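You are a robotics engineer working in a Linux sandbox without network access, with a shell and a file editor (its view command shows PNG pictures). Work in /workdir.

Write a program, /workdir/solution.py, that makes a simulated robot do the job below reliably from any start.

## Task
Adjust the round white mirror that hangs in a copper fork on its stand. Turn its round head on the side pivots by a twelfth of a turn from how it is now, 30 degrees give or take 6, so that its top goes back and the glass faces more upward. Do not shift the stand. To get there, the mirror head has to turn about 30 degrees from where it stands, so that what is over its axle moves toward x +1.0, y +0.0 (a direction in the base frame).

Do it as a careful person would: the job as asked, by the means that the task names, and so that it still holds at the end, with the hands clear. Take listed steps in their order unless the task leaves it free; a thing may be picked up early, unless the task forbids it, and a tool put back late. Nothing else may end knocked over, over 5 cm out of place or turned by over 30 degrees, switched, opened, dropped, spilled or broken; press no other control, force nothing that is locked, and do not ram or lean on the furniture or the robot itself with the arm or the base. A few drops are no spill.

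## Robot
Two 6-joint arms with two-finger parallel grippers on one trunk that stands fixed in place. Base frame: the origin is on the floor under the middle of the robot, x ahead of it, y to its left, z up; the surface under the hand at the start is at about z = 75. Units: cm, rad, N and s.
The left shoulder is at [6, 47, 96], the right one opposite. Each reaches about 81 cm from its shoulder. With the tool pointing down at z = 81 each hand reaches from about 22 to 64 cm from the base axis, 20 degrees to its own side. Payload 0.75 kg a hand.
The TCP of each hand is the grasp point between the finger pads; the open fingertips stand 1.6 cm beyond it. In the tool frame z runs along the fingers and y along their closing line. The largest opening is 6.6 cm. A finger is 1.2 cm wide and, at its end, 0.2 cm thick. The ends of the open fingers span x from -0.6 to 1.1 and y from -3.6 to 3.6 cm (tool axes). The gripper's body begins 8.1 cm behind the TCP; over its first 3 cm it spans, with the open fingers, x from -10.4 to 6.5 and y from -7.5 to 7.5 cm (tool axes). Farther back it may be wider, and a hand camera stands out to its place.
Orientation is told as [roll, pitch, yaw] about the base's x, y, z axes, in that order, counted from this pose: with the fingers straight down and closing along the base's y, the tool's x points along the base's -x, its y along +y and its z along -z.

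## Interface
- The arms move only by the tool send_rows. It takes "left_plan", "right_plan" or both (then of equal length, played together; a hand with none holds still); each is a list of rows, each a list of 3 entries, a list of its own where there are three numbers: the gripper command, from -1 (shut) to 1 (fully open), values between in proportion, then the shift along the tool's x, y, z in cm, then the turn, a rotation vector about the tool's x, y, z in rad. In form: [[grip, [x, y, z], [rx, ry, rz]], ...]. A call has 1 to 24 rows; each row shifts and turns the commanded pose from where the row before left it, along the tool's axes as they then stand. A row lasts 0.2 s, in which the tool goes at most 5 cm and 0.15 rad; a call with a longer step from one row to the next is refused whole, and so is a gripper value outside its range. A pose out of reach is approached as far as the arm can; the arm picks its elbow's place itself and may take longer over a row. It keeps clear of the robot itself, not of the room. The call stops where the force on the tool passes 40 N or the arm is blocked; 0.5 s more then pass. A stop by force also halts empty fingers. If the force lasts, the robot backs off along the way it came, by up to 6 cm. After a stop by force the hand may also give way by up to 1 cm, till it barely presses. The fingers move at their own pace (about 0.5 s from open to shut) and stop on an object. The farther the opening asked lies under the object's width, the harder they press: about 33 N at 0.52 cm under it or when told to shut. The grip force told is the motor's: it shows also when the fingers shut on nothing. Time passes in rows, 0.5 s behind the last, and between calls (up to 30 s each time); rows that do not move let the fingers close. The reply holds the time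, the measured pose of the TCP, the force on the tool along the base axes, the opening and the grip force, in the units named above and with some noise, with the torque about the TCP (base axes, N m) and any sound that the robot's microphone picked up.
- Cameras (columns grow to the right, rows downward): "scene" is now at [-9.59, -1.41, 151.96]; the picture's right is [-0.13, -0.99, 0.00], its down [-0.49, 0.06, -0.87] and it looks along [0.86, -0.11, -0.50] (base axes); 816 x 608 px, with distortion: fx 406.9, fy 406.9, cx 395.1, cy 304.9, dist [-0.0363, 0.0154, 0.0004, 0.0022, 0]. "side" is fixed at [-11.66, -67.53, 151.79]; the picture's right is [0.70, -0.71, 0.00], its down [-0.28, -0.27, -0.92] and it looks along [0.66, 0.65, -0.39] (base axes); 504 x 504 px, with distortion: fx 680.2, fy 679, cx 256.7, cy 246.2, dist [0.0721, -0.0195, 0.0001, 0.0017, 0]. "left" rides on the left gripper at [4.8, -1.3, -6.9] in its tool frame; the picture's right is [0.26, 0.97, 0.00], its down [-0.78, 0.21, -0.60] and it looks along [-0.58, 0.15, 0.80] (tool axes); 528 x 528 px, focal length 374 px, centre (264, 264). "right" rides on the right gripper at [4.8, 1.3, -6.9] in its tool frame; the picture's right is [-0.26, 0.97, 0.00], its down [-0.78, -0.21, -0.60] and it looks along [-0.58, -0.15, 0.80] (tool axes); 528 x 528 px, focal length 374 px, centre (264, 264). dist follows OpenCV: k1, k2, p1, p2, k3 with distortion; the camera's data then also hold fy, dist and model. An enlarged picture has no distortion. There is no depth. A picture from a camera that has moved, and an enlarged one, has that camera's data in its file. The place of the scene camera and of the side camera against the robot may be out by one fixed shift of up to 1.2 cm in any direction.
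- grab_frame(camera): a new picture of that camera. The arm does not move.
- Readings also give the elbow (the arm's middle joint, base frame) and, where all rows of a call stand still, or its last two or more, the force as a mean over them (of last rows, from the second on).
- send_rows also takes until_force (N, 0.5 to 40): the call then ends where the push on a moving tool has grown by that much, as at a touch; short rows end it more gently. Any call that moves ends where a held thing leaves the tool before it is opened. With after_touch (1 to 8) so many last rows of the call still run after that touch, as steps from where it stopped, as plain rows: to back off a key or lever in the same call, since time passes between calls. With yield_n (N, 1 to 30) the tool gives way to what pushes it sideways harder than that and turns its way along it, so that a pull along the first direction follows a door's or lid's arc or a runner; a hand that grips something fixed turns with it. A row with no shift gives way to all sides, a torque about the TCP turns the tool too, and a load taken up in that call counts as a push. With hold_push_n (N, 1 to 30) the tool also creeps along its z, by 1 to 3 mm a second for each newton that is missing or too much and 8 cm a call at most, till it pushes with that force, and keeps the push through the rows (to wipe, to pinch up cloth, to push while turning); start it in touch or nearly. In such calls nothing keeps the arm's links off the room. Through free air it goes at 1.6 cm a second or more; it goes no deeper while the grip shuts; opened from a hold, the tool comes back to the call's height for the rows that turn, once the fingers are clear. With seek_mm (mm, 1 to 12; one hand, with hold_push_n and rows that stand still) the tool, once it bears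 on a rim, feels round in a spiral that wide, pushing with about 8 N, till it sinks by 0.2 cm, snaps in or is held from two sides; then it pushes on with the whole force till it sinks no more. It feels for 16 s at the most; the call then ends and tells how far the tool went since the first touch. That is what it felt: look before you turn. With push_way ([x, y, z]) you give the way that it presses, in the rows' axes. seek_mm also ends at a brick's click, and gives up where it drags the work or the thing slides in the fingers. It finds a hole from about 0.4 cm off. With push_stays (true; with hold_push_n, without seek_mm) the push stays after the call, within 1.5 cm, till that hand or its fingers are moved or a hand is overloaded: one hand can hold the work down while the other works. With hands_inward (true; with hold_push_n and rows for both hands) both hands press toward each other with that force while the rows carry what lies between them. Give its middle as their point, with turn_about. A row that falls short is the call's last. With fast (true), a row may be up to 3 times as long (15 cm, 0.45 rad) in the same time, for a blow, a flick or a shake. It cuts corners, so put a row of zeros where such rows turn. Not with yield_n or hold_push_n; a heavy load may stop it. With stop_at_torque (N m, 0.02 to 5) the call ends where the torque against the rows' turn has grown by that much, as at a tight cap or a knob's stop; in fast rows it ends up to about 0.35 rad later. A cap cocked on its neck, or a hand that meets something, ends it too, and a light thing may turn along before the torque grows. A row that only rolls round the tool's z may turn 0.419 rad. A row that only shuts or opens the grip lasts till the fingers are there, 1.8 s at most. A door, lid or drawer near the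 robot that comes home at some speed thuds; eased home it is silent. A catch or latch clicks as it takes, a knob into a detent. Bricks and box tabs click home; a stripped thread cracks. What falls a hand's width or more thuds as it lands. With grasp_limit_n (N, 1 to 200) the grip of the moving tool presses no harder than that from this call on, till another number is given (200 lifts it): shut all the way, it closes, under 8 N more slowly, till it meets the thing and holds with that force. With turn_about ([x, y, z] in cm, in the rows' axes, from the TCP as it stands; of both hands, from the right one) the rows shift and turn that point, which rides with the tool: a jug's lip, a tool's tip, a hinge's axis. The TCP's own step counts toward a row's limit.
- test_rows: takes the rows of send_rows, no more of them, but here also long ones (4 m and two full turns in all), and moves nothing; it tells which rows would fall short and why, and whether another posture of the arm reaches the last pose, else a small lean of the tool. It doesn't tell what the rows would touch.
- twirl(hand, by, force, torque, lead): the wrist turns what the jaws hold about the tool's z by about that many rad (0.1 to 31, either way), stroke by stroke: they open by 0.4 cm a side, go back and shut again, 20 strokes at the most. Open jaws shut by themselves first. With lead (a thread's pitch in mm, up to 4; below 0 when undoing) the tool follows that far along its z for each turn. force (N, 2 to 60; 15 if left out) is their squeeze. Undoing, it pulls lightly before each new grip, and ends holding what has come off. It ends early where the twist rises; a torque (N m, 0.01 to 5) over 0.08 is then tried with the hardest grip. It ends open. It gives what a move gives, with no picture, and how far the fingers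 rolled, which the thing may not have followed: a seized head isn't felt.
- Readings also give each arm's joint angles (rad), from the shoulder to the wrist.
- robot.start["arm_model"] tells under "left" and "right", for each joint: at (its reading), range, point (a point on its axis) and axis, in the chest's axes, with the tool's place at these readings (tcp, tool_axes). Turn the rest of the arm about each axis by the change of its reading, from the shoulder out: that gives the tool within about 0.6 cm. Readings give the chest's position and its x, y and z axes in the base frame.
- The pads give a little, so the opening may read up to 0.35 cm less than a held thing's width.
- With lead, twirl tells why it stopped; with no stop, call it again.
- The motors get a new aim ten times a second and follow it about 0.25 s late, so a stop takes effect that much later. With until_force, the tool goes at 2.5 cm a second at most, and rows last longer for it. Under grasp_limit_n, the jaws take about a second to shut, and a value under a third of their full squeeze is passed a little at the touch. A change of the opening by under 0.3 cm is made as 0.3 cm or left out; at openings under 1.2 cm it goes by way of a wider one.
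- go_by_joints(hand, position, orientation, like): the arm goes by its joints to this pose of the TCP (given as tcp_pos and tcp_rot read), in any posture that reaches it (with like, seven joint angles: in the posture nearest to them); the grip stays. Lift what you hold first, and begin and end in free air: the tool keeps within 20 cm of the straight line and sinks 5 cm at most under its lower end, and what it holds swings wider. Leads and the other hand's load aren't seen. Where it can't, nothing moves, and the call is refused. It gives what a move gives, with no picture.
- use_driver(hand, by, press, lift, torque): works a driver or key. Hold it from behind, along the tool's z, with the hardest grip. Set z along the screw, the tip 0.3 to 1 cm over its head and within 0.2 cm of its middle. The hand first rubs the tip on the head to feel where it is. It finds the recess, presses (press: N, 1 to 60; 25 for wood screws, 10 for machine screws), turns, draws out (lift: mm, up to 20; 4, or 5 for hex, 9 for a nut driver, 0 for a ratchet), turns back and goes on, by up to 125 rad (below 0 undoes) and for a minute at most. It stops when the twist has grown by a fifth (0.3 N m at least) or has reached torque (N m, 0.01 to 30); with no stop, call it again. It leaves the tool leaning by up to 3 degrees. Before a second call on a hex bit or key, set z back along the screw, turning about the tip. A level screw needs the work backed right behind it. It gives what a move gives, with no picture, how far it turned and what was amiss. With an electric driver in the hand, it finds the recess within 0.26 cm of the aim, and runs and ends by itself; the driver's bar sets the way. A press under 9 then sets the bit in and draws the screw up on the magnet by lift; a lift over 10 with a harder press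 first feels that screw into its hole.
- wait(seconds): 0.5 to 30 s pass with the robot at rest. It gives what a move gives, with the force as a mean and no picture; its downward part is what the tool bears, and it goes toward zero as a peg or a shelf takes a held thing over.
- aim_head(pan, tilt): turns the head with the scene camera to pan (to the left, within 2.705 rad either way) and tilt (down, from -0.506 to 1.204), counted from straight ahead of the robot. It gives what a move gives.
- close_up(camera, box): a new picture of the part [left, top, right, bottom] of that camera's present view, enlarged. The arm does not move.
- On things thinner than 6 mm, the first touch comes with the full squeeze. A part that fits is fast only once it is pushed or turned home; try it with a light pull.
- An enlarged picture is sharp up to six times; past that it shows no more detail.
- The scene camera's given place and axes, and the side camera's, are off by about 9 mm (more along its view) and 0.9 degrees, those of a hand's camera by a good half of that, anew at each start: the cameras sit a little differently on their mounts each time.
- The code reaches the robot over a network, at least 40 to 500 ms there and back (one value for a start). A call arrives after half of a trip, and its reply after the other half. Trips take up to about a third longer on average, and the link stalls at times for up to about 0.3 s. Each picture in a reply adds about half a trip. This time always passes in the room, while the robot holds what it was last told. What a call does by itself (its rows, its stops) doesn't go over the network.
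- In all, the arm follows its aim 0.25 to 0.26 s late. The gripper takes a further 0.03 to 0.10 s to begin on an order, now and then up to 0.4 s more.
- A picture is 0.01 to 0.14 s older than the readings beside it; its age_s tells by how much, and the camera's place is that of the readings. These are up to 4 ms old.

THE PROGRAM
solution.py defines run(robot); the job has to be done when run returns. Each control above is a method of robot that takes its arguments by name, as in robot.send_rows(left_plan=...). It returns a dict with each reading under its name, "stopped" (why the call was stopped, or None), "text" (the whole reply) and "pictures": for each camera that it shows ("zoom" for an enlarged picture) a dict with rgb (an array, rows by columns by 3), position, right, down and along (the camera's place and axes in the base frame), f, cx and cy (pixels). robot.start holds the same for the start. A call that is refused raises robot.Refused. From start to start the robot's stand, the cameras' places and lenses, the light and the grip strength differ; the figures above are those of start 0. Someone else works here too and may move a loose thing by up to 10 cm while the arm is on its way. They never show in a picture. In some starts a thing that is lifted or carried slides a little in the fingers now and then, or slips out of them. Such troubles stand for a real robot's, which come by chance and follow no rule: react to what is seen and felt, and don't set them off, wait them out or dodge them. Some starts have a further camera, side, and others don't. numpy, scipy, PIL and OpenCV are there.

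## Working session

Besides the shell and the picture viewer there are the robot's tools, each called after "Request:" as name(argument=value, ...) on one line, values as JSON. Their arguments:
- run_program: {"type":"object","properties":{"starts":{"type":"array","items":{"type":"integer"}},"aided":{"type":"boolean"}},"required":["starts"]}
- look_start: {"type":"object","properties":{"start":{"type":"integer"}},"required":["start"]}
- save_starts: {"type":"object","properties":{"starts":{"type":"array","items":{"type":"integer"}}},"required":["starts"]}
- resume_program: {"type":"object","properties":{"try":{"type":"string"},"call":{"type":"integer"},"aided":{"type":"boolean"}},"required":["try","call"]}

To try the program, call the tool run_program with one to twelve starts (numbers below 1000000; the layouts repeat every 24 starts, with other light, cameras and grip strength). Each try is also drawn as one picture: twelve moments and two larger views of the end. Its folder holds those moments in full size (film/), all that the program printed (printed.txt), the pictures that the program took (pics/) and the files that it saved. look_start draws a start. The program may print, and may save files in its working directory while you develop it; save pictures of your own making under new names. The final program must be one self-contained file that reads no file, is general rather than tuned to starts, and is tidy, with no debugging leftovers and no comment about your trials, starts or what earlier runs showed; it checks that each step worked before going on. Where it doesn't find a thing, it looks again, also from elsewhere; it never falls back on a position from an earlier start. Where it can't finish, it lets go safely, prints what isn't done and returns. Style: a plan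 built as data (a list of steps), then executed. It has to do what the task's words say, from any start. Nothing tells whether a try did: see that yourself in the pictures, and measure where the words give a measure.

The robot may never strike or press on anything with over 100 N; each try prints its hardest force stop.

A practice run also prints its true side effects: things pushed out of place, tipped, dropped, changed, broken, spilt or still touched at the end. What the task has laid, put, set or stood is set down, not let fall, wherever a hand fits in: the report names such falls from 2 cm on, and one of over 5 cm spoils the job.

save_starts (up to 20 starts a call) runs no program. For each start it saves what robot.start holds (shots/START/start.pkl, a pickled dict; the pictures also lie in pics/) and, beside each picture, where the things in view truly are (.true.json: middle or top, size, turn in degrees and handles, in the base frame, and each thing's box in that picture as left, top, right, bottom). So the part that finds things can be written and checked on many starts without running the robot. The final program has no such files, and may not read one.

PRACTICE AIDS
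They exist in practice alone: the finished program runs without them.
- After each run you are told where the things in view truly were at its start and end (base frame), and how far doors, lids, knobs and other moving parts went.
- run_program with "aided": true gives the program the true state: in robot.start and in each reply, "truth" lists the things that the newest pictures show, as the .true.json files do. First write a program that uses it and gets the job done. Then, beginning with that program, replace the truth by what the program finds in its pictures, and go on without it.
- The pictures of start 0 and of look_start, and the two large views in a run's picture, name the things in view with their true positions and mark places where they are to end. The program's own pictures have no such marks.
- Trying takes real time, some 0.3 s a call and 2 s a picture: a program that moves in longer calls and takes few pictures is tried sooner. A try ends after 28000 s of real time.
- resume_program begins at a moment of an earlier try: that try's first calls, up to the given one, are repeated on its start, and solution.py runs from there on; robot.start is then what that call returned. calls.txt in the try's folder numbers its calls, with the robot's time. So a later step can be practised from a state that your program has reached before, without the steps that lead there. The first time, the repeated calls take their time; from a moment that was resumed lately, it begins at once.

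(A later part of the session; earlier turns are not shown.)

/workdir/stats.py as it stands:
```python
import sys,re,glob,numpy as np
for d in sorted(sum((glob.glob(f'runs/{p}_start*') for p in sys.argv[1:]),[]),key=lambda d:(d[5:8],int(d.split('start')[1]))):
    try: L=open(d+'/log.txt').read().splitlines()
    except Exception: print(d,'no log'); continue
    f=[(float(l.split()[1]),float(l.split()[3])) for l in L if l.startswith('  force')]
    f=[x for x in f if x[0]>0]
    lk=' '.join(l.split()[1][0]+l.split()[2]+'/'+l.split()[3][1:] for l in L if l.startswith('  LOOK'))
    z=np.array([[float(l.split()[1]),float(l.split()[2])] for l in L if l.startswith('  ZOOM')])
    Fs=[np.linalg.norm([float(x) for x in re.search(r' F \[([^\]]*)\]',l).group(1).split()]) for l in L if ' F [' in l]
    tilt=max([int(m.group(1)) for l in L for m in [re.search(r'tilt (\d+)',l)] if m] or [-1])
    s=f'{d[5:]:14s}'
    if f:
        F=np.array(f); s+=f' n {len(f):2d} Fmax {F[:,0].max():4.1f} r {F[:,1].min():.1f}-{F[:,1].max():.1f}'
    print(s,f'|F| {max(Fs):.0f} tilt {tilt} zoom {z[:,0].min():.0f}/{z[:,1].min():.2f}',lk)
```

Request:
run_program(starts=[11,13,14,15,16,17,18,19,20,21], aided=true)

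```text
start 11: the program ran to its end; ended at 88 s after 54 calls; force stops 0; side effects: none; picture: runs/015_start11/film.png
truly, at the start (base frame, cm): mirror head middle [46.2, -10.0, 96.0], turned to 0.0 degrees (shut 0.0, open 50.0); lid middle [50.0, 63.5, 87.7], turned -78.0 degrees; rinsing dish middle [47.5, 53.0, 77.3], turned -90.0 degrees; micellar water bottle middle [50.0, 63.5, 81.6], turned -78.0 degrees; lid middle [55.5, 41.5, 79.8], turned -70.0 degrees
truly, at the end (base frame, cm): mirror head middle [46.4, -10.1, 96.0], turned to 31.2 degrees (shut 0.0, open 50.0); lid middle [50.0, 63.5, 87.7], turned -78.0 degrees; rinsing dish middle [47.5, 53.0, 77.3], turned -90.0 degrees; micellar water bottle middle [50.0, 63.5, 81.6], turned -78.0 degrees; lid middle [55.5, 41.5, 79.8], turned -70.0 degrees
truly, parts that move: mirror head turns from 0 (shut) to 50 (open) degrees: 0 at the start, 0 to 31.2 on the way, 31.2 at the end; powder compact lid turns from 0 (shut) to 125 (open) degrees: 110 at the start, 110 to 110 on the way, 110 at the end; mirror light button slides from 0 (shut) to 2 (open) mm: -0 at the start, -0 to -0 on the way, -0 at the end; locking flap turns from 0 (shut) to 100 (open) degrees: -0 at the start, -0 to -0 on the way, -0 at the end
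Done: the head has turned back by 31.4 degrees, and the stand is 0.1 cm from where it was.

start 13: the program ran to its end; ended at 77 s after 52 calls; force stops 0; side effects: none; picture: runs/015_start13/film.png
truly, at the start (base frame, cm): mirror head middle [46.2, -5.0, 96.0], turned to 0.0 degrees (shut 0.0, open 50.0); lid middle [50.0, 68.5, 87.7], turned -78.0 degrees; lid middle [55.5, 46.5, 79.8], turned -70.0 degrees; rinsing dish middle [47.5, 58.0, 77.3], turned -90.0 degrees
truly, at the end (base frame, cm): mirror head middle [46.4, -5.2, 96.0], turned to 30.5 degrees (shut 0.0, open 50.0); lid middle [50.0, 68.5, 87.7], turned -78.0 degrees; lid middle [55.5, 46.5, 79.8], turned -70.0 degrees; rinsing dish middle [47.5, 58.0, 77.3], turned -90.0 degrees
truly, parts that move: mirror head turns from 0 (shut) to 50 (open) degrees: 0 at the start, 0 to 30.5 on the way, 30.5 at the end; powder compact lid turns from 0 (shut) to 125 (open) degrees: 110 at the start, 110 to 110 on the way, 110 at the end; mirror light button slides from 0 (shut) to 2 (open) mm: -0 at the start, -0 to -0 on the way, -0 at the end; locking flap turns from 0 (shut) to 100 (open) degrees: -0 at the start, -0 to -0 on the way, -0 at the end
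Done: the head has turned back by 30.9 degrees, and the stand is 0.3 cm from where it was.

start 14: the program ran to its end; ended at 80 s after 54 calls; force stops 0; side effects: none; picture: runs/015_start14/film.png
truly, at the start (base frame, cm): mirror head middle [46.2, -5.0, 96.0], turned to 0.0 degrees (shut 0.0, open 50.0); lid middle [50.0, 68.5, 87.7], turned -78.0 degrees; lid middle [55.5, 46.5, 79.8], turned -70.0 degrees; rinsing dish middle [47.5, 58.0, 77.3], turned -90.0 degrees
truly, at the end (base frame, cm): mirror head middle [46.4, -5.2, 96.0], turned to 28.7 degrees (shut 0.0, open 50.0); lid middle [50.0, 68.5, 87.7], turned -78.0 degrees; lid middle [55.5, 46.5, 79.8], turned -70.0 degrees; rinsing dish middle [47.5, 58.0, 77.3], turned -90.0 degrees
truly, parts that move: mirror head turns from 0 (shut) to 50 (open) degrees: 0 at the start, 0 to 28.7 on the way, 28.7 at the end; powder compact lid turns from 0 (shut) to 125 (open) degrees: 110 at the start, 110 to 110 on the way, 110 at the end; mirror light button slides from 0 (shut) to 2 (open) mm: -0 at the start, -0 to -0 on the way, -0 at the end; locking flap turns from 0 (shut) to 100 (open) degrees: -0 at the start, -0 to -0 on the way, -0 at the end
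Done: the head has turned back by 29.3 degrees, and the stand is 0.3 cm from where it was.

start 15: the program ran to its end; ended at 79 s after 52 calls; force stops 0; side effects: none; picture: runs/015_start15/film.png
truly, at the start (base frame, cm): mirror head middle [46.2, -5.0, 96.0], turned to 0.0 degrees (shut 0.0, open 50.0); lid middle [50.0, 68.5, 87.7], turned -78.0 degrees; lid middle [55.5, 46.5, 79.8], turned -70.0 degrees; rinsing dish middle [47.5, 58.0, 77.3], turned -90.0 degrees
truly, at the end (base frame, cm): mirror head middle [46.4, -5.1, 96.0], turned to 29.2 degrees (shut 0.0, open 50.0); lid middle [50.0, 68.5, 87.7], turned -78.0 degrees; lid middle [55.5, 46.5, 79.8], turned -70.0 degrees; rinsing dish middle [47.5, 58.0, 77.3], turned -90.0 degrees
truly, parts that move: mirror head turns from 0 (shut) to 50 (open) degrees: 0 at the start, 0 to 29.2 on the way, 29.2 at the end; powder compact lid turns from 0 (shut) to 125 (open) degrees: 110 at the start, 110 to 110 on the way, 110 at the end; mirror light button slides from 0 (shut) to 2 (open) mm: -0 at the start, -0 to -0 on the way, -0 at the end; locking flap turns from 0 (shut) to 100 (open) degrees: -0 at the start, -0 to -0 on the way, -0 at the end
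Done: the head has turned back by 29.4 degrees, and the stand is 0.2 cm from where it was.

start 16: the program ran to its end; ended at 75 s after 53 calls; force stops 0; side effects: none; picture: runs/015_start16/film.png
truly, at the start (base frame, cm): mirror head middle [46.2, -5.0, 96.0], turned to 0.0 degrees (shut 0.0, open 50.0); lid middle [50.0, 68.5, 87.7], turned -78.0 degrees; lid middle [55.5, 46.5, 79.8], turned -70.0 degrees; rinsing dish middle [47.5, 58.0, 77.3], turned -90.0 degrees
truly, at the end (base frame, cm): mirror head middle [46.2, -5.0, 96.0], turned to 31.1 degrees (shut 0.0, open 50.0); lid middle [50.0, 68.5, 87.7], turned -78.0 degrees; lid middle [55.5, 46.5, 79.8], turned -70.0 degrees; rinsing dish middle [47.5, 58.0, 77.3], turned -90.0 degrees
truly, parts that move: mirror head turns from 0 (shut) to 50 (open) degrees: 0 at the start, 0 to 31.1 on the way, 31.1 at the end; powder compact lid turns from 0 (shut) to 125 (open) degrees: 110 at the start, 110 to 110 on the way, 110 at the end; mirror light button slides from 0 (shut) to 2 (open) mm: -0 at the start, -0 to -0 on the way, -0 at the end; locking flap turns from 0 (shut) to 100 (open) degrees: -0 at the start, -0 to -0 on the way, -0 at the end
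Done: the head has turned back by 31.5 degrees, and the stand is 0.0 cm from where it was.

start 17: the program ran to its end; ended at 75 s after 54 calls; force stops 0; side effects: none; picture: runs/015_start17/film.png
truly, at the start (base frame, cm): mirror head middle [46.2, -5.0, 96.0], turned to 0.0 degrees (shut 0.0, open 50.0); lid middle [55.5, 46.5, 79.8], turned -70.0 degrees; rinsing dish middle [47.5, 58.0, 77.3], turned -90.0 degrees
truly, at the end (base frame, cm): mirror head middle [46.4, -5.2, 96.0], turned to 30.6 degrees (shut 0.0, open 50.0); lid middle [50.0, 68.5, 87.7], turned -78.0 degrees; lid middle [55.5, 46.5, 79.8], turned -70.0 degrees; rinsing dish middle [47.5, 58.0, 77.3], turned -90.0 degrees
truly, parts that move: mirror head turns from 0 (shut) to 50 (open) degrees: 0 at the start, 0 to 30.6 on the way, 30.6 at the end; powder compact lid turns from 0 (shut) to 125 (open) degrees: 110 at the start, 110 to 110 on the way, 110 at the end; mirror light button slides from 0 (shut) to 2 (open) mm: -0 at the start, -0 to -0 on the way, -0 at the end; locking flap turns from 0 (shut) to 100 (open) degrees: -0 at the start, -0 to -0 on the way, -0 at the end
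Done: the head has turned back by 31.2 degrees, and the stand is 0.3 cm from where it was.

start 18: the program ran to its end; ended at 75 s after 52 calls; force stops 0; side effects: none; picture: runs/015_start18/film.png
truly, at the start (base frame, cm): mirror head middle [46.2, -5.0, 96.0], turned to 0.0 degrees (shut 0.0, open 50.0); lid middle [50.0, 68.5, 87.7], turned -78.0 degrees; lid middle [55.5, 46.5, 79.8], turned -70.0 degrees; rinsing dish middle [47.5, 58.0, 77.3], turned -90.0 degrees
truly, at the end (base frame, cm): mirror head middle [46.3, -5.1, 96.0], turned to 30.2 degrees (shut 0.0, open 50.0); lid middle [50.0, 68.5, 87.7], turned -78.0 degrees; lid middle [55.5, 46.5, 79.8], turned -70.0 degrees; rinsing dish middle [47.5, 58.0, 77.3], turned -90.0 degrees
truly, parts that move: mirror head turns from 0 (shut) to 50 (open) degrees: 0 at the start, 0 to 30.2 on the way, 30.2 at the end; powder compact lid turns from 0 (shut) to 125 (open) degrees: 110 at the start, 110 to 110 on the way, 110 at the end; mirror light button slides from 0 (shut) to 2 (open) mm: -0 at the start, -0 to -0 on the way, -0 at the end; locking flap turns from 0 (shut) to 100 (open) degrees: -0 at the start, -0 to -0 on the way, -0 at the end
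Done: the head has turned back by 30.7 degrees, and the stand is 0.2 cm from where it was.

start 19: the program ran to its end; ended at 88 s after 54 calls; force stops 0; side effects: none; picture: runs/015_start19/film.png
truly, at the start (base frame, cm): mirror head middle [46.2, -5.0, 96.0], turned to 0.0 degrees (shut 0.0, open 50.0); lid middle [50.0, 68.5, 87.7], turned -78.0 degrees; lid middle [55.5, 46.5, 79.8], turned -70.0 degrees; rinsing dish middle [47.5, 58.0, 77.3], turned -90.0 degrees
truly, at the end (base frame, cm): mirror head middle [46.4, -5.1, 96.0], turned to 31.1 degrees (shut 0.0, open 50.0); lid middle [50.0, 68.5, 87.7], turned -78.0 degrees; lid middle [55.5, 46.5, 79.8], turned -70.0 degrees; rinsing dish middle [47.5, 58.0, 77.3], turned -90.0 degrees
truly, parts that move: mirror head turns from 0 (shut) to 50 (open) degrees: 0 at the start, 0 to 31.1 on the way, 31.1 at the end; powder compact lid turns from 0 (shut) to 125 (open) degrees: 110 at the start, 110 to 110 on the way, 110 at the end; mirror light button slides from 0 (shut) to 2 (open) mm: -0 at the start, -0 to -0 on the way, -0 at the end; locking flap turns from 0 (shut) to 100 (open) degrees: -0 at the start, -0 to -0 on the way, -0 at the end
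Done: the head has turned back by 31.0 degrees, and the stand is 0.2 cm from where it was.

start 20: the program ran to its end; ended at 80 s after 55 calls; force stops 0; side effects: none; picture: runs/015_start20/film.png
truly, at the start (base frame, cm): mirror head middle [46.2, -5.0, 96.0], turned to 0.0 degrees (shut 0.0, open 50.0); lid middle [50.0, 68.5, 87.7], turned -78.0 degrees; lid middle [55.5, 46.5, 79.8], turned -70.0 degrees; rinsing dish middle [47.5, 58.0, 77.3], turned -90.0 degrees
truly, at the end (base frame, cm): mirror head middle [46.4, -5.1, 96.0], turned to 29.3 degrees (shut 0.0, open 50.0); lid middle [50.0, 68.5, 87.7], turned -78.0 degrees; lid middle [55.5, 46.5, 79.8], turned -70.0 degrees; rinsing dish middle [47.5, 58.0, 77.3], turned -90.0 degrees
truly, parts that move: mirror head turns from 0 (shut) to 50 (open) degrees: 0 at the start, 0 to 29.3 on the way, 29.3 at the end; powder compact lid turns from 0 (shut) to 125 (open) degrees: 110 at the start, 110 to 110 on the way, 110 at the end; mirror light button slides from 0 (shut) to 2 (open) mm: -0 at the start, -0 to -0 on the way, -0 at the end; locking flap turns from 0 (shut) to 100 (open) degrees: -0 at the start, -0 to -0 on the way, -0 at the end
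Done: the head has turned back by 29.8 degrees, and the stand is 0.3 cm from where it was.

start 21: the program ran to its end; ended at 78 s after 54 calls; force stops 0; side effects: none; picture: runs/015_start21/film.png
truly, at the start (base frame, cm): mirror head middle [46.2, -5.0, 96.0], turned to 0.0 degrees (shut 0.0, open 50.0); lid middle [50.0, 68.5, 87.7], turned -78.0 degrees; lid middle [55.5, 46.5, 79.8], turned -70.0 degrees; rinsing dish middle [47.5, 58.0, 77.3], turned -90.0 degrees
truly, at the end (base frame, cm): mirror head middle [46.3, -5.1, 96.0], turned to 32.1 degrees (shut 0.0, open 50.0); lid middle [50.0, 68.5, 87.7], turned -78.0 degrees; lid middle [55.5, 46.5, 79.8], turned -70.0 degrees; rinsing dish middle [47.5, 58.0, 77.3], turned -90.0 degrees
truly, parts that move: mirror head turns from 0 (shut) to 50 (open) degrees: 0 at the start, 0 to 32.1 on the way, 32.1 at the end; powder compact lid turns from 0 (shut) to 125 (open) degrees: 110 at the start, 110 to 110 on the way, 110 at the end; mirror light button slides from 0 (shut) to 2 (open) mm: -0 at the start, -0 to -0 on the way, -0 at the end; locking flap turns from 0 (shut) to 100 (open) degrees: -0 at the start, -0 to -0 on the way, -0 at the end
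Done: the head has turned back by 32.7 degrees, and the stand is 0.1 cm from where it was.
```

```bash
cd /workdir && python3 stats.py 015 && grep -vE "ZOOM|force|r bear   push" runs/015_start14/log.txt | cut -c1-200
```

```text
015_start11    n 10 Fmax 17.0 r 7.3-7.8 |F| 31 tilt 0 zoom 193/0.69 l132/.60 l65/.58 l27/.53 r241/.66 r153/.63
015_start13    n  9 Fmax 11.5 r 7.5-7.8 |F| 34 tilt 0 zoom 208/0.69 l165/.61 l86/.67 l31/.62 r269/.75 r160/.69
015_start14    n 10 Fmax 17.1 r 7.3-7.9 |F| 34 tilt 0 zoom 203/0.70 l174/.62 l78/.67 l30/.59 r264/.72 r168/.67
015_start15    n  9 Fmax 11.0 r 7.5-7.8 |F| 33 tilt 0 zoom 193/0.68 l133/.60 l78/.63 l35/.58 r195/.65 r165/.63
015_start16    n  9 Fmax 10.8 r 7.4-7.9 |F| 32 tilt 0 zoom 195/0.69 l172/.61 l80/.65 l31/.56 r258/.74 r129/.58
015_start17    n 10 Fmax 14.7 r 7.4-7.9 |F| 31 tilt 0 zoom 206/0.68 l132/.57 l76/.61 l40/.64 r260/.71 r168/.65
015_start18    n  9 Fmax 11.6 r 7.4-7.8 |F| 32 tilt 0 zoom 210/0.69 l186/.62 l55/.58 l30/.58 r248/.71 r172/.64
015_start19    n 10 Fmax 15.0 r 7.4-8.0 |F| 33 tilt 0 zoom 196/0.68 l184/.63 l64/.62 l28/.50 r256/.70 r172/.65
015_start20    n 10 Fmax 16.9 r 7.4-7.9 |F| 36 tilt 0 zoom 207/0.69 l125/.58 l80/.64 l31/.58 r251/.68 r167/.63
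015_start21    n 10 Fmax 12.6 r 7.4-8.0 |F| 33 tilt 0 zoom 204/0.70 l128/.57 l65/.60 l24/.47 r200/.67 r168/.64
l approa survey 8.6 tip [-5.53 17.59  6.7 ] lead [ 0.28 -0.43  0.23] [-1.  0. -0.] F [-9. 10. -2.] TRUE 0.0 [46.2, -5.0, 96.0] yaw 0.0 tilt 0 
  LOOK left 174 0.62 ang -0.2 tip [-5.03 18.13  7.18] skew [ 1.9 -0.3 -1.9] off [ 0.12 -0.    0.25]
l approa reach_f 12.0 tip [-10.33   4.89 -12.34] lead [-0.05 -0.72  0.39] [-1.  0. -0.] F [-5. 13.  5.] TRUE 0.0 [46.2, -5.0, 96.0] yaw 0.0 tilt 0 
  LOOK left 78 0.67 ang -0.2 tip [-10.28   4.08 -12.42] skew [ 2.  -0.3 -2. ] off [ 0.12 -0.    0.25]
l approa reach_f 15.3 tip [ -6.59   3.15 -17.12] lead [ 0.14 -0.41  0.34] [-1.  0.  0.] F [-6. 14.  6.] TRUE 0.0 [46.2, -5.0, 96.0] yaw 0.0 tilt 0 
  LOOK left 30 0.59 ang -0.2 tip [ -6.58   3.12 -17.2 ] skew [ 1.9 -0.2 -2. ] off [ 0.12 -0.    0.25]
l shift settle 17.3 tip [ -5.73   2.63 -18.74] lead [ 0.06 -0.55  0.29] [-1.  0.  0.] F [-7. 14.  5.] TRUE 0.0 [46.2, -5.0, 96.0] yaw 0.0 tilt 0 
l shift hold_fo 18.7 tip [ -5.59   2.51 -19.53] lead [-0.15 -0.56 -0.07] [-1.  0. -0.] F [-8. 14. 11.] TRUE 0.0 [46.3, -5.0, 96.0] yaw 0.0 tilt 0 
l bear _b 20.7 tip [ -5.49   2.41 -19.54] lead [-0.7   0.27 -1.72] [1. 2. 0.] F [-1. -0. 15.] TRUE 0.0 [46.3, -5.1, 96.0] yaw 0.0 tilt 0 
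l bear _b 22.7 tip [ -5.48   2.42 -19.55] lead [-1.18  0.99 -3.39] [2. 3. 1.] F [-3.  7. 23.] TRUE 0.0 [46.3, -5.1, 96.0] yaw 0.0 tilt 0 
l bear _b 24.7 tip [ -5.45   2.42 -19.57] lead [-1.66  1.72 -5.02] [3. 4. 1.] F [-5. 10. 32.] TRUE 0.0 [46.3, -5.1, 96.0] yaw 0.0 tilt 0 
r approa survey 28.9 tip [-18.84  -0.02  10.42] lead [0.07 0.56 0.68] [ 1. -0.  0.] F [ -4. -13.  -5.] Fl [-4.  8. 32.] TRUE 0.0 [46.3, -5.1, 96.0] yaw 0.0 tilt 0 
  LOOK right 264 0.72 ang -1.0 tip [-18.92   0.07  10.76] skew [ 0.6  1.4 -0.8] off [ 0.37 -0.   -0.8 ]
r approa reach_r 31.7 tip [-6.28 -0.22  8.85] lead [0.15 0.22 0.64] [ 1. -0. -0.] F [-10. -10.  -4.] Fl [-3.  7. 32.] TRUE 0.0 [46.3, -5.1, 96.0] yaw 0.0 tilt 0 
  LOOK right 168 0.67 ang -0.7 tip [-5.99 -0.39  8.86] skew [ 0.6  1.2 -0.7] off [ 0.37 -0.   -0.8 ]
r shift settle 34.1 tip [-3.21 -0.11  7.6 ] lead [0.26 0.32 0.6 ] [ 1. -1. -0.] F [-11.  -9.  -3.] Fl [-4.  7. 32.] TRUE 0.0 [46.3, -5.1, 96.0] yaw 0.0 tilt 0 
r shift settle 35.3 tip [-1.7   0.16  7.71] lead [0.16 0.16 0.47] [ 1. -0. -0.] F [-12. -11.  -5.] Fl [-3.  6. 32.] TRUE 0.0 [46.3, -5.1, 96.0] yaw 0.0 tilt 0 
r bear _b 36.7 tip [-1.12 -0.06  7.8 ] lead [ 0.22 -0.05  0.3 ] [ 1. -0. -0.] F [-5. -2.  3.] Fl [-2.  7. 32.] TRUE 0.0 [46.3, -5.1, 96.0] yaw 0.0 tilt 0 
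r bear _b 38.7 tip [-1.11  0.13  7.5 ] lead [ 0.84 -0.31  0.51] [ 1. -1. -1.] F [-17. -12.  -5.] Fl [-3.  5. 32.] TRUE 0.0 [46.3, -5.1, 96.0] yaw 0.0 tilt 0 
r bear _b 40.8 tip [-0.95  0.2   7.71] lead [ 1.27 -0.68  0.58] [ 1. -1. -1.] F [-18. -11.  -2.] Fl [-2.  4. 30.] TRUE 0.9 [46.3, -5.1, 96.0] yaw 0.0 tilt 0 
r bear _b 42.9 tip [-0.66  0.25  7.85] lead [ 1.59 -0.98  0.46] [ 1. -1. -2.] F [-19.  -7.  -0.] Fl [-2.  4. 30.] TRUE 3.0 [46.3, -5.1, 96.0] yaw 0.0 tilt 0 
r bear _b 45.0 tip [-0.04  0.05  7.69] lead [ 1.59 -1.    0.45] [ 1. -1. -2.] F [-22. -10.  -2.] Fl [-1.  5. 31.] TRUE 7.7 [46.3, -5.1, 96.0] yaw 1.0 tilt 0 
r bear _b 47.1 tip [0.55 0.01 7.63] lead [ 1.56 -1.06  0.16] [ 0. -0. -1.] F [-21. -11.  -3.] Fl [ 0.  4. 30.] TRUE 11.8 [46.3, -5.1, 96.0] yaw 1.0 tilt 0 
r bear _b 49.2 tip [ 1.14 -0.06  7.26] lead [ 1.5  -1.08  0.12] [ 0. -0. -2.] F [-23. -10.  -2.] Fl [ 0.  4. 32.] TRUE 16.8 [46.3, -5.1, 96.0] yaw 1.0 tilt 0 
r bear _b 51.1 tip [ 1.64 -0.08  7.28] lead [ 1.5  -1.06 -0.15] [ 0. -1. -2.] F [-22. -10.  -2.] Fl [ 0.  3. 31.] TRUE 20.4 [46.3, -5.1, 96.0] yaw 1.0 tilt 0 
r bear _b 53.0 tip [ 2.12 -0.05  7.04] lead [ 1.51 -1.16 -0.24] [-0. -0. -2.] F [-22.  -8.   1.] Fl [-0.  2. 31.] TRUE 24.5 [46.3, -5.1, 96.0] yaw 1.0 tilt 0 
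r bear _b 54.9 tip [ 2.61 -0.03  6.86] lead [ 1.51 -1.19 -0.36] [-0. -0. -2.] F [-23.  -9.  -0.] Fl [ 0.  3. 30.] TRUE 28.5 [46.4, -5.1, 96.0] yaw 1.0 tilt 0 
r bear _b 57.1 tip [ 2.63 -0.01  6.87] lead [0.14 0.14 0.46] [ 1. -0. -0.] F [-9. -8. -0.] Fl [-1.  5. 31.] TRUE 28.7 [46.4, -5.1, 96.0] yaw 1.0 tilt 0 
r shift leave_r 58.9 tip [ 0.17 -0.61  9.61] lead [-0.4  -0.26  1.72] [ 1. -1.  0.] F [14. 12.  1.] Fl [-2.  6. 32.] TRUE 28.7 [46.4, -5.1, 96.0] yaw 1.0 tilt 0 
r shift leave_r 60.7 tip [-4.89 -8.38 14.26] lead [-0.34 -0.48  1.07] [ 1. -0.  0.] F [10. 11.  5.] Fl [-1.  6. 32.] TRUE 28.7 [46.4, -5.1, 96.0] yaw 1.0 tilt 0 
r go_hom leave_r 63.7 tip [-15.6  -41.36  18.15] lead [-0.26 -0.21  0.6 ] [-0. -1.  0.] F [ 2.  0. -8.] Fl [-1.  5. 31.] TRUE 28.7 [46.4, -5.1, 96.0] yaw 1.0 tilt 0 
l bear _b 66.7 tip [ -5.44   2.27 -19.51] lead [-0.16 -0.4  -0.13] [-1.  1. -0.] F [-4. 13.  9.] TRUE 28.7 [46.4, -5.2, 96.0] yaw 1.0 tilt 0 
l shift leave_f 68.1 tip [ -5.59   2.31 -19.52] lead [-0.01 -0.45  1.4 ] [-2. -0.  0.] F [  6. -10.  -5.] TRUE 28.7 [46.4, -5.2, 96.0] yaw 1.0 tilt 0 
l shift leave_f 69.5 tip [ -5.82   2.6  -19.08] lead [ 0.21 -0.74  2.49] [-3. -1.  0.] F [  6. -12. -10.] TRUE 28.7 [46.4, -5.2, 96.0] yaw 1.0 tilt 0 
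l shift leave_f 70.7 tip [ -5.81   2.54 -18.01] lead [ 0.21 -0.68  2.51] [-3. -1.  0.] F [  6. -11. -10.] TRUE 28.7 [46.4, -5.2, 96.0] yaw 1.0 tilt 0 
l shift leave_f 72.5 tip [ -8.2    3.22 -13.38] lead [-0.01 -0.42  2.26] [-2. -1.  0.] F [  8. -16.  -9.] TRUE 28.7 [46.4, -5.2, 96.0] yaw 1.0 tilt 0 
l shift leave_f 74.1 tip [-15.8    5.62  -1.32] lead [-0.25  0.05  1.83] [-2. -0. -0.] F [  5. -16.  -3.] TRUE 28.7 [46.4, -5.2, 96.0] yaw 1.0 tilt 0 
l go_hom leave_f 79.6 tip [-16.55  51.6   18.11] lead [0.17 0.17 0.04] [-1.  0.  1.] F [ -9.  -1. -10.] TRUE 28.7 [46.4, -5.2, 96.0] yaw 1.0 tilt 0 
```

View /workdir/runs/015_start14/film.png

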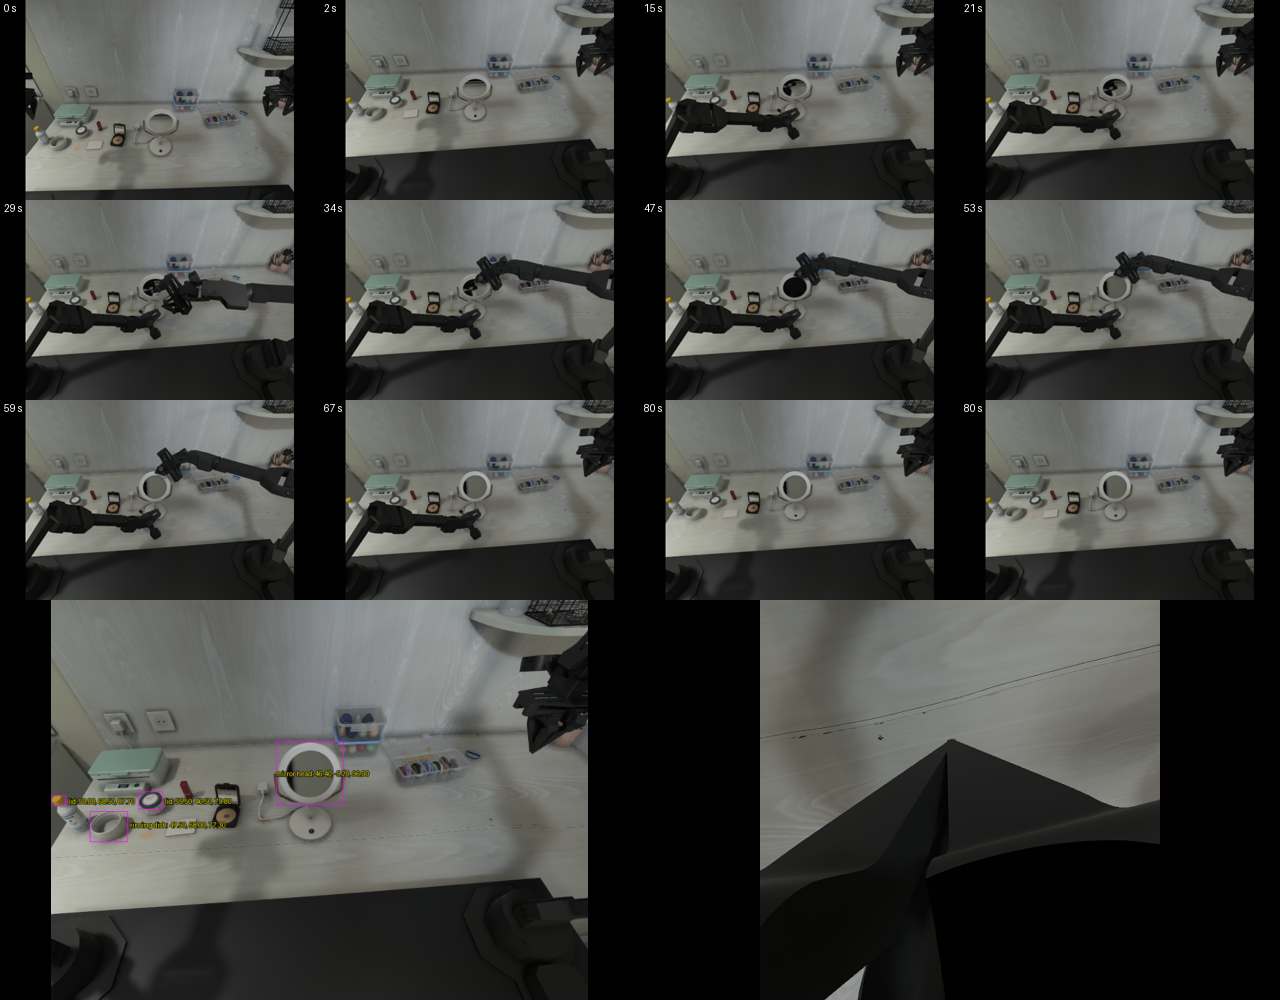

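```bash
cd /workdir && python3 - <<'E'
import glob,re,numpy as np
np.set_printoptions(precision=2,suppress=True)
for d in sorted(glob.glob('runs/01[45]_start*')):
    L=open(d+'/log.txt').read().splitlines(); o=[]
    tip=lambda l:np.array([float(x) for x in re.search(r'tip \[([^\]]*)\]',l).group(1).split()])
    for i,l in enumerate(L):
        if l.startswith('  LOOK'): o.append(tip(l)-tip(L[i-1]))
    if len(o)<5: continue
    h=[tip(l) for l in L if l.startswith('l bear')]
    c=[tip(l) for l in L if l.startswith('r bear')]
    print(d[5:],'L2',o[1],'L3',o[2],'R2',o[4],'hold',h[-2],'touch',c[1][0])
E
```

```text
014_start10 L2 [ 0.17 -0.47 -0.25] L3 [ 0.04  0.   -0.04] R2 [-0.11  0.28  0.12] hold [ -5.58   2.32 -19.58] touch -1.02
014_start12 L2 [ 0.09 -0.4  -0.29] L3 [ 0.04 -0.07 -0.05] R2 [ 0.47 -0.3   0.04] hold [ -5.53   2.24 -19.58] touch -1.0
014_start9 L2 [ 0.21 -0.11 -0.52] L3 [ 0.06  0.06 -0.1 ] R2 [-0.13  0.2  -0.27] hold [ -5.6    2.25 -19.59] touch -0.93
015_start11 L2 [ 0.12  0.03 -0.46] L3 [ 0.12 -0.11 -0.06] R2 [ 0.55 -0.28  0.2 ] hold [ -5.63   2.36 -19.61] touch -1.1
015_start13 L2 [ 0.5  -0.37 -0.34] L3 [ 0.04  0.07 -0.04] R2 [ 0.75 -0.21  0.52] hold [ -5.55   2.2  -19.51] touch -1.06
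015_start14 L2 [ 0.05 -0.81 -0.08] L3 [ 0.01 -0.03 -0.08] R2 [ 0.29 -0.17  0.01] hold [ -5.45   2.42 -19.57] touch -1.11
015_start15 L2 [-0.49 -0.73  0.1 ] L3 [-0.06 -0.1  -0.14] R2 [-0.22  0.13 -0.28] hold [ -5.57   2.3  -19.51] touch -0.82
015_start16 L2 [ 0.14 -0.76  0.05] L3 [-0.01 -0.05 -0.09] R2 [ 1.23 -0.53  0.35] hold [ -5.51   2.24 -19.49] touch -0.79
015_start17 L2 [-0.15 -0.68 -0.45] L3 [ 0.06 -0.04 -0.07] R2 [ 0.23 -0.08  0.09] hold [ -5.55   2.29 -19.51] touch -1.13
015_start18 L2 [-0.84 -0.49 -1.29] L3 [ 0.2   0.04 -0.04] R2 [ 0.3  -0.04 -0.06] hold [ -5.69   2.44 -19.74] touch -0.89
015_start19 L2 [-0.63 -0.75 -0.18] L3 [-0.04 -0.14 -0.13] R2 [ 0.56 -0.44 -0.05] hold [ -5.56   2.32 -19.58] touch -1.03
015_start20 L2 [ 0.18 -0.35  0.13] L3 [-0.27 -0.02 -0.06] R2 [ 0.55 -0.19 -0.19] hold [ -5.67   2.15 -19.43] touch -1.04
015_start21 L2 [ 0.03  0.07 -0.78] L3 [ 0.09 -0.03 -0.07] R2 [ 0.44 -0.24  0.21] hold [ -5.65   2.37 -19.62] touch -0.97
```

Request:
run_program(starts=[22,23,24,25,26,27,28,29,30,31], aided=true)

```text
start 22: the program ran to its end; ended at 86 s after 54 calls; force stops 0; side effects: none; picture: runs/016_start22/film.png
truly, at the start (base frame, cm): mirror head middle [46.2, -5.0, 96.0], turned to 0.0 degrees (shut 0.0, open 50.0); lid middle [50.0, 68.5, 87.7], turned -78.0 degrees; lid middle [55.5, 46.5, 79.8], turned -70.0 degrees; rinsing dish middle [47.5, 58.0, 77.3], turned -90.0 degrees
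truly, at the end (base frame, cm): mirror head middle [46.5, -5.2, 96.0], turned to 29.4 degrees (shut 0.0, open 50.0); lid middle [50.0, 68.5, 87.7], turned -78.0 degrees; lid middle [55.5, 46.5, 79.8], turned -70.0 degrees; rinsing dish middle [47.5, 58.0, 77.3], turned -90.0 degrees
truly, parts that move: mirror head turns from 0 (shut) to 50 (open) degrees: 0 at the start, 0 to 29.4 on the way, 29.4 at the end; powder compact lid turns from 0 (shut) to 125 (open) degrees: 110 at the start, 110 to 110 on the way, 110 at the end; mirror light button slides from 0 (shut) to 2 (open) mm: -0 at the start, -0 to -0 on the way, -0 at the end; locking flap turns from 0 (shut) to 100 (open) degrees: -0 at the start, -0 to -0 on the way, -0 at the end
Done: the head has turned back by 30.2 degrees, and the stand is 0.4 cm from where it was.

start 23: the program ran to its end; ended at 84 s after 56 calls; force stops 0; side effects: none; picture: runs/016_start23/film.png
truly, at the start (base frame, cm): mirror head middle [46.2, -5.0, 96.0], turned to 0.0 degrees (shut 0.0, open 50.0); lid middle [50.0, 68.5, 87.7], turned -78.0 degrees; lid middle [55.5, 46.5, 79.8], turned -70.0 degrees; rinsing dish middle [47.5, 58.0, 77.3], turned -90.0 degrees
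truly, at the end (base frame, cm): mirror head middle [46.5, -5.1, 96.0], turned to 30.9 degrees (shut 0.0, open 50.0); lid middle [50.0, 68.5, 87.7], turned -78.0 degrees; lid middle [55.5, 46.5, 79.8], turned -70.0 degrees; rinsing dish middle [47.5, 58.0, 77.3], turned -90.0 degrees
truly, parts that move: mirror head turns from 0 (shut) to 50 (open) degrees: 0 at the start, 0 to 30.9 on the way, 30.9 at the end; powder compact lid turns from 0 (shut) to 125 (open) degrees: 110 at the start, 110 to 110 on the way, 110 at the end; mirror light button slides from 0 (shut) to 2 (open) mm: -0 at the start, -0 to -0 on the way, -0 at the end; locking flap turns from 0 (shut) to 100 (open) degrees: -0 at the start, -0 to -0 on the way, -0 at the end
Done: the head has turned back by 31.1 degrees, and the stand is 0.3 cm from where it was.

start 24: the program ran to its end; ended at 78 s after 55 calls; force stops 0; side effects: none; picture: runs/016_start24/film.png
truly, at the start (base frame, cm): mirror head middle [51.2, -5.0, 96.0], turned to 0.0 degrees (shut 0.0, open 50.0); lid middle [55.0, 68.5, 87.7], turned -78.0 degrees
truly, at the end (base frame, cm): mirror head middle [51.2, -5.0, 96.0], turned to 29.3 degrees (shut 0.0, open 50.0); lid middle [55.0, 68.5, 87.7], turned -78.0 degrees
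truly, parts that move: mirror head turns from 0 (shut) to 50 (open) degrees: 0 at the start, 0 to 29.3 on the way, 29.3 at the end; powder compact lid turns from 0 (shut) to 125 (open) degrees: 110 at the start, 110 to 110 on the way, 110 at the end; mirror light button slides from 0 (shut) to 2 (open) mm: -0 at the start, -0 to -0 on the way, -0 at the end; locking flap turns from 0 (shut) to 100 (open) degrees: -0 at the start, -0 to -0 on the way, -0 at the end
Done: the head has turned back by 29.7 degrees, and the stand is 0.0 cm from where it was.

start 25: the program ran to its end; ended at 82 s after 55 calls; force stops 0; side effects: none; picture: runs/016_start25/film.png
truly, at the start (base frame, cm): mirror head middle [46.2, -10.0, 96.0], turned to 0.0 degrees (shut 0.0, open 50.0); lid middle [50.0, 63.5, 87.7], turned -78.0 degrees; rinsing dish middle [47.5, 53.0, 77.3], turned -90.0 degrees; micellar water bottle middle [50.0, 63.5, 81.6], turned -78.0 degrees; lid middle [55.5, 41.5, 79.8], turned -70.0 degrees
truly, at the end (base frame, cm): mirror head middle [46.2, -10.0, 96.0], turned to 29.7 degrees (shut 0.0, open 50.0); lid middle [50.0, 63.5, 87.7], turned -78.0 degrees; rinsing dish middle [47.5, 53.0, 77.3], turned -90.0 degrees; micellar water bottle middle [50.0, 63.5, 81.6], turned -78.0 degrees; lid middle [55.5, 41.5, 79.8], turned -70.0 degrees
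truly, parts that move: mirror head turns from 0 (shut) to 50 (open) degrees: 0 at the start, 0 to 29.7 on the way, 29.7 at the end; powder compact lid turns from 0 (shut) to 125 (open) degrees: 110 at the start, 110 to 110 on the way, 110 at the end; mirror light button slides from 0 (shut) to 2 (open) mm: -0 at the start, -0 to -0 on the way, -0 at the end; locking flap turns from 0 (shut) to 100 (open) degrees: -0 at the start, -0 to -0 on the way, -0 at the end
Done: the head has turned back by 30.2 degrees, and the stand is 0.0 cm from where it was.

start 26: the program ran to its end; ended at 90 s after 54 calls; force stops 0; side effects: none; picture: runs/016_start26/film.png
truly, at the start (base frame, cm): mirror head middle [46.2, -5.0, 96.0], turned to 0.0 degrees (shut 0.0, open 50.0); lid middle [50.0, 68.5, 87.7], turned -78.0 degrees; lid middle [55.5, 46.5, 79.8], turned -70.0 degrees; rinsing dish middle [47.5, 58.0, 77.3], turned -90.0 degrees
truly, at the end (base frame, cm): mirror head middle [46.3, -5.0, 96.0], turned to 29.6 degrees (shut 0.0, open 50.0); lid middle [50.0, 68.5, 87.7], turned -78.0 degrees; lid middle [55.5, 46.5, 79.8], turned -70.0 degrees; rinsing dish middle [47.5, 58.0, 77.3], turned -90.0 degrees
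truly, parts that move: mirror head turns from 0 (shut) to 50 (open) degrees: 0 at the start, 0 to 29.6 on the way, 29.6 at the end; powder compact lid turns from 0 (shut) to 125 (open) degrees: 110 at the start, 110 to 110 on the way, 110 at the end; mirror light button slides from 0 (shut) to 2 (open) mm: -0 at the start, -0 to -0 on the way, -0 at the end; locking flap turns from 0 (shut) to 100 (open) degrees: -0 at the start, -0 to -0 on the way, -0 at the end
Done: the head has turned back by 29.8 degrees, and the stand is 0.0 cm from where it was.

start 27: the program ran to its end; ended at 80 s after 55 calls; force stops 0; side effects: none; picture: runs/016_start27/film.png
truly, at the start (base frame, cm): mirror head middle [51.2, -5.0, 96.0], turned to 0.0 degrees (shut 0.0, open 50.0); lid middle [55.0, 68.5, 87.7], turned -78.0 degrees
truly, at the end (base frame, cm): mirror head middle [51.3, -5.0, 96.0], turned to 30.7 degrees (shut 0.0, open 50.0); lid middle [55.0, 68.5, 87.7], turned -78.0 degrees
truly, parts that move: mirror head turns from 0 (shut) to 50 (open) degrees: 0 at the start, 0 to 30.7 on the way, 30.7 at the end; powder compact lid turns from 0 (shut) to 125 (open) degrees: 110 at the start, 110 to 110 on the way, 110 at the end; mirror light button slides from 0 (shut) to 2 (open) mm: -0 at the start, -0 to -0 on the way, -0 at the end; locking flap turns from 0 (shut) to 100 (open) degrees: -0 at the start, -0 to -0 on the way, -0 at the end
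Done: the head has turned back by 31.1 degrees, and the stand is 0.1 cm from where it was.

start 28: the program ran to its end; ended at 93 s after 55 calls; force stops 0; side effects: none; picture: runs/016_start28/film.png
truly, at the start (base frame, cm): mirror head middle [46.2, -10.0, 96.0], turned to 0.0 degrees (shut 0.0, open 50.0); lid middle [50.0, 63.5, 87.7], turned -78.0 degrees; rinsing dish middle [47.5, 53.0, 77.3], turned -90.0 degrees; micellar water bottle middle [50.0, 63.5, 81.6], turned -78.0 degrees; lid middle [55.5, 41.5, 79.8], turned -70.0 degrees
truly, at the end (base frame, cm): mirror head middle [46.3, -10.1, 96.0], turned to 30.2 degrees (shut 0.0, open 50.0); lid middle [50.0, 63.5, 87.7], turned -78.0 degrees; rinsing dish middle [47.5, 53.0, 77.3], turned -90.0 degrees; micellar water bottle middle [50.0, 63.5, 81.6], turned -78.0 degrees; lid middle [55.5, 41.5, 79.8], turned -70.0 degrees
truly, parts that move: mirror head turns from 0 (shut) to 50 (open) degrees: 0 at the start, 0 to 30.2 on the way, 30.2 at the end; powder compact lid turns from 0 (shut) to 125 (open) degrees: 110 at the start, 110 to 110 on the way, 110 at the end; mirror light button slides from 0 (shut) to 2 (open) mm: -0 at the start, -0 to -0 on the way, -0 at the end; locking flap turns from 0 (shut) to 100 (open) degrees: -0 at the start, -0 to -0 on the way, -0 at the end
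Done: the head has turned back by 30.5 degrees, and the stand is 0.1 cm from where it was.

start 29: the program ran to its end; ended at 89 s after 55 calls; force stops 0; side effects: none; picture: runs/016_start29/film.png
truly, at the start (base frame, cm): mirror head middle [46.2, -5.0, 96.0], turned to 0.0 degrees (shut 0.0, open 50.0); lid middle [50.0, 68.5, 87.7], turned -78.0 degrees; lid middle [55.5, 46.5, 79.8], turned -70.0 degrees; rinsing dish middle [47.5, 58.0, 77.3], turned -90.0 degrees
truly, at the end (base frame, cm): mirror head middle [46.4, -5.1, 96.0], turned to 31.3 degrees (shut 0.0, open 50.0); lid middle [50.0, 68.5, 87.7], turned -78.0 degrees; lid middle [55.5, 46.5, 79.8], turned -70.0 degrees; rinsing dish middle [47.5, 58.0, 77.3], turned -90.0 degrees
truly, parts that move: mirror head turns from 0 (shut) to 50 (open) degrees: 0 at the start, 0 to 31.3 on the way, 31.3 at the end; powder compact lid turns from 0 (shut) to 125 (open) degrees: 110 at the start, 110 to 110 on the way, 110 at the end; mirror light button slides from 0 (shut) to 2 (open) mm: -0 at the start, -0 to -0 on the way, -0 at the end; locking flap turns from 0 (shut) to 100 (open) degrees: -0 at the start, -0 to -0 on the way, -0 at the end
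Done: the head has turned back by 31.8 degrees, and the stand is 0.2 cm from where it was.

start 30: the program ran to its end; ended at 83 s after 58 calls; force stops 0; side effects: none; picture: runs/016_start30/film.png
truly, at the start (base frame, cm): mirror head middle [51.2, -5.0, 96.0], turned to 0.0 degrees (shut 0.0, open 50.0); lid middle [55.0, 68.5, 87.7], turned -78.0 degrees
truly, at the end (base frame, cm): mirror head middle [51.3, -5.0, 96.0], turned to 30.2 degrees (shut 0.0, open 50.0); lid middle [55.0, 68.5, 87.7], turned -78.0 degrees
truly, parts that move: mirror head turns from 0 (shut) to 50 (open) degrees: 0 at the start, 0 to 30.2 on the way, 30.2 at the end; powder compact lid turns from 0 (shut) to 125 (open) degrees: 110 at the start, 110 to 110 on the way, 110 at the end; mirror light button slides from 0 (shut) to 2 (open) mm: -0 at the start, -0 to -0 on the way, -0 at the end; locking flap turns from 0 (shut) to 100 (open) degrees: -0 at the start, -0 to -0 on the way, -0 at the end
Done: the head has turned back by 30.5 degrees, and the stand is 0.1 cm from where it was.

start 31: the program ran to its end; ended at 78 s after 54 calls; force stops 0; side effects: none; picture: runs/016_start31/film.png
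truly, at the start (base frame, cm): mirror head middle [46.2, -10.0, 96.0], turned to 0.0 degrees (shut 0.0, open 50.0); lid middle [50.0, 63.5, 87.7], turned -78.0 degrees; rinsing dish middle [47.5, 53.0, 77.3], turned -90.0 degrees; micellar water bottle middle [50.0, 63.5, 81.6], turned -78.0 degrees; lid middle [55.5, 41.5, 79.8], turned -70.0 degrees
truly, at the end (base frame, cm): mirror head middle [46.3, -10.0, 96.0], turned to 30.3 degrees (shut 0.0, open 50.0); lid middle [50.0, 63.5, 87.7], turned -78.0 degrees; rinsing dish middle [47.5, 53.0, 77.3], turned -90.0 degrees; micellar water bottle middle [50.0, 63.5, 81.6], turned -78.0 degrees; lid middle [55.5, 41.5, 79.8], turned -70.0 degrees
truly, parts that move: mirror head turns from 0 (shut) to 50 (open) degrees: 0 at the start, 0 to 30.3 on the way, 30.3 at the end; powder compact lid turns from 0 (shut) to 125 (open) degrees: 110 at the start, 110 to 110 on the way, 110 at the end; mirror light button slides from 0 (shut) to 2 (open) mm: -0 at the start, -0 to -0 on the way, -0 at the end; locking flap turns from 0 (shut) to 100 (open) degrees: -0 at the start, -0 to -0 on the way, -0 at the end
Done: the head has turned back by 31.0 degrees, and the stand is 0.0 cm from where it was.
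```

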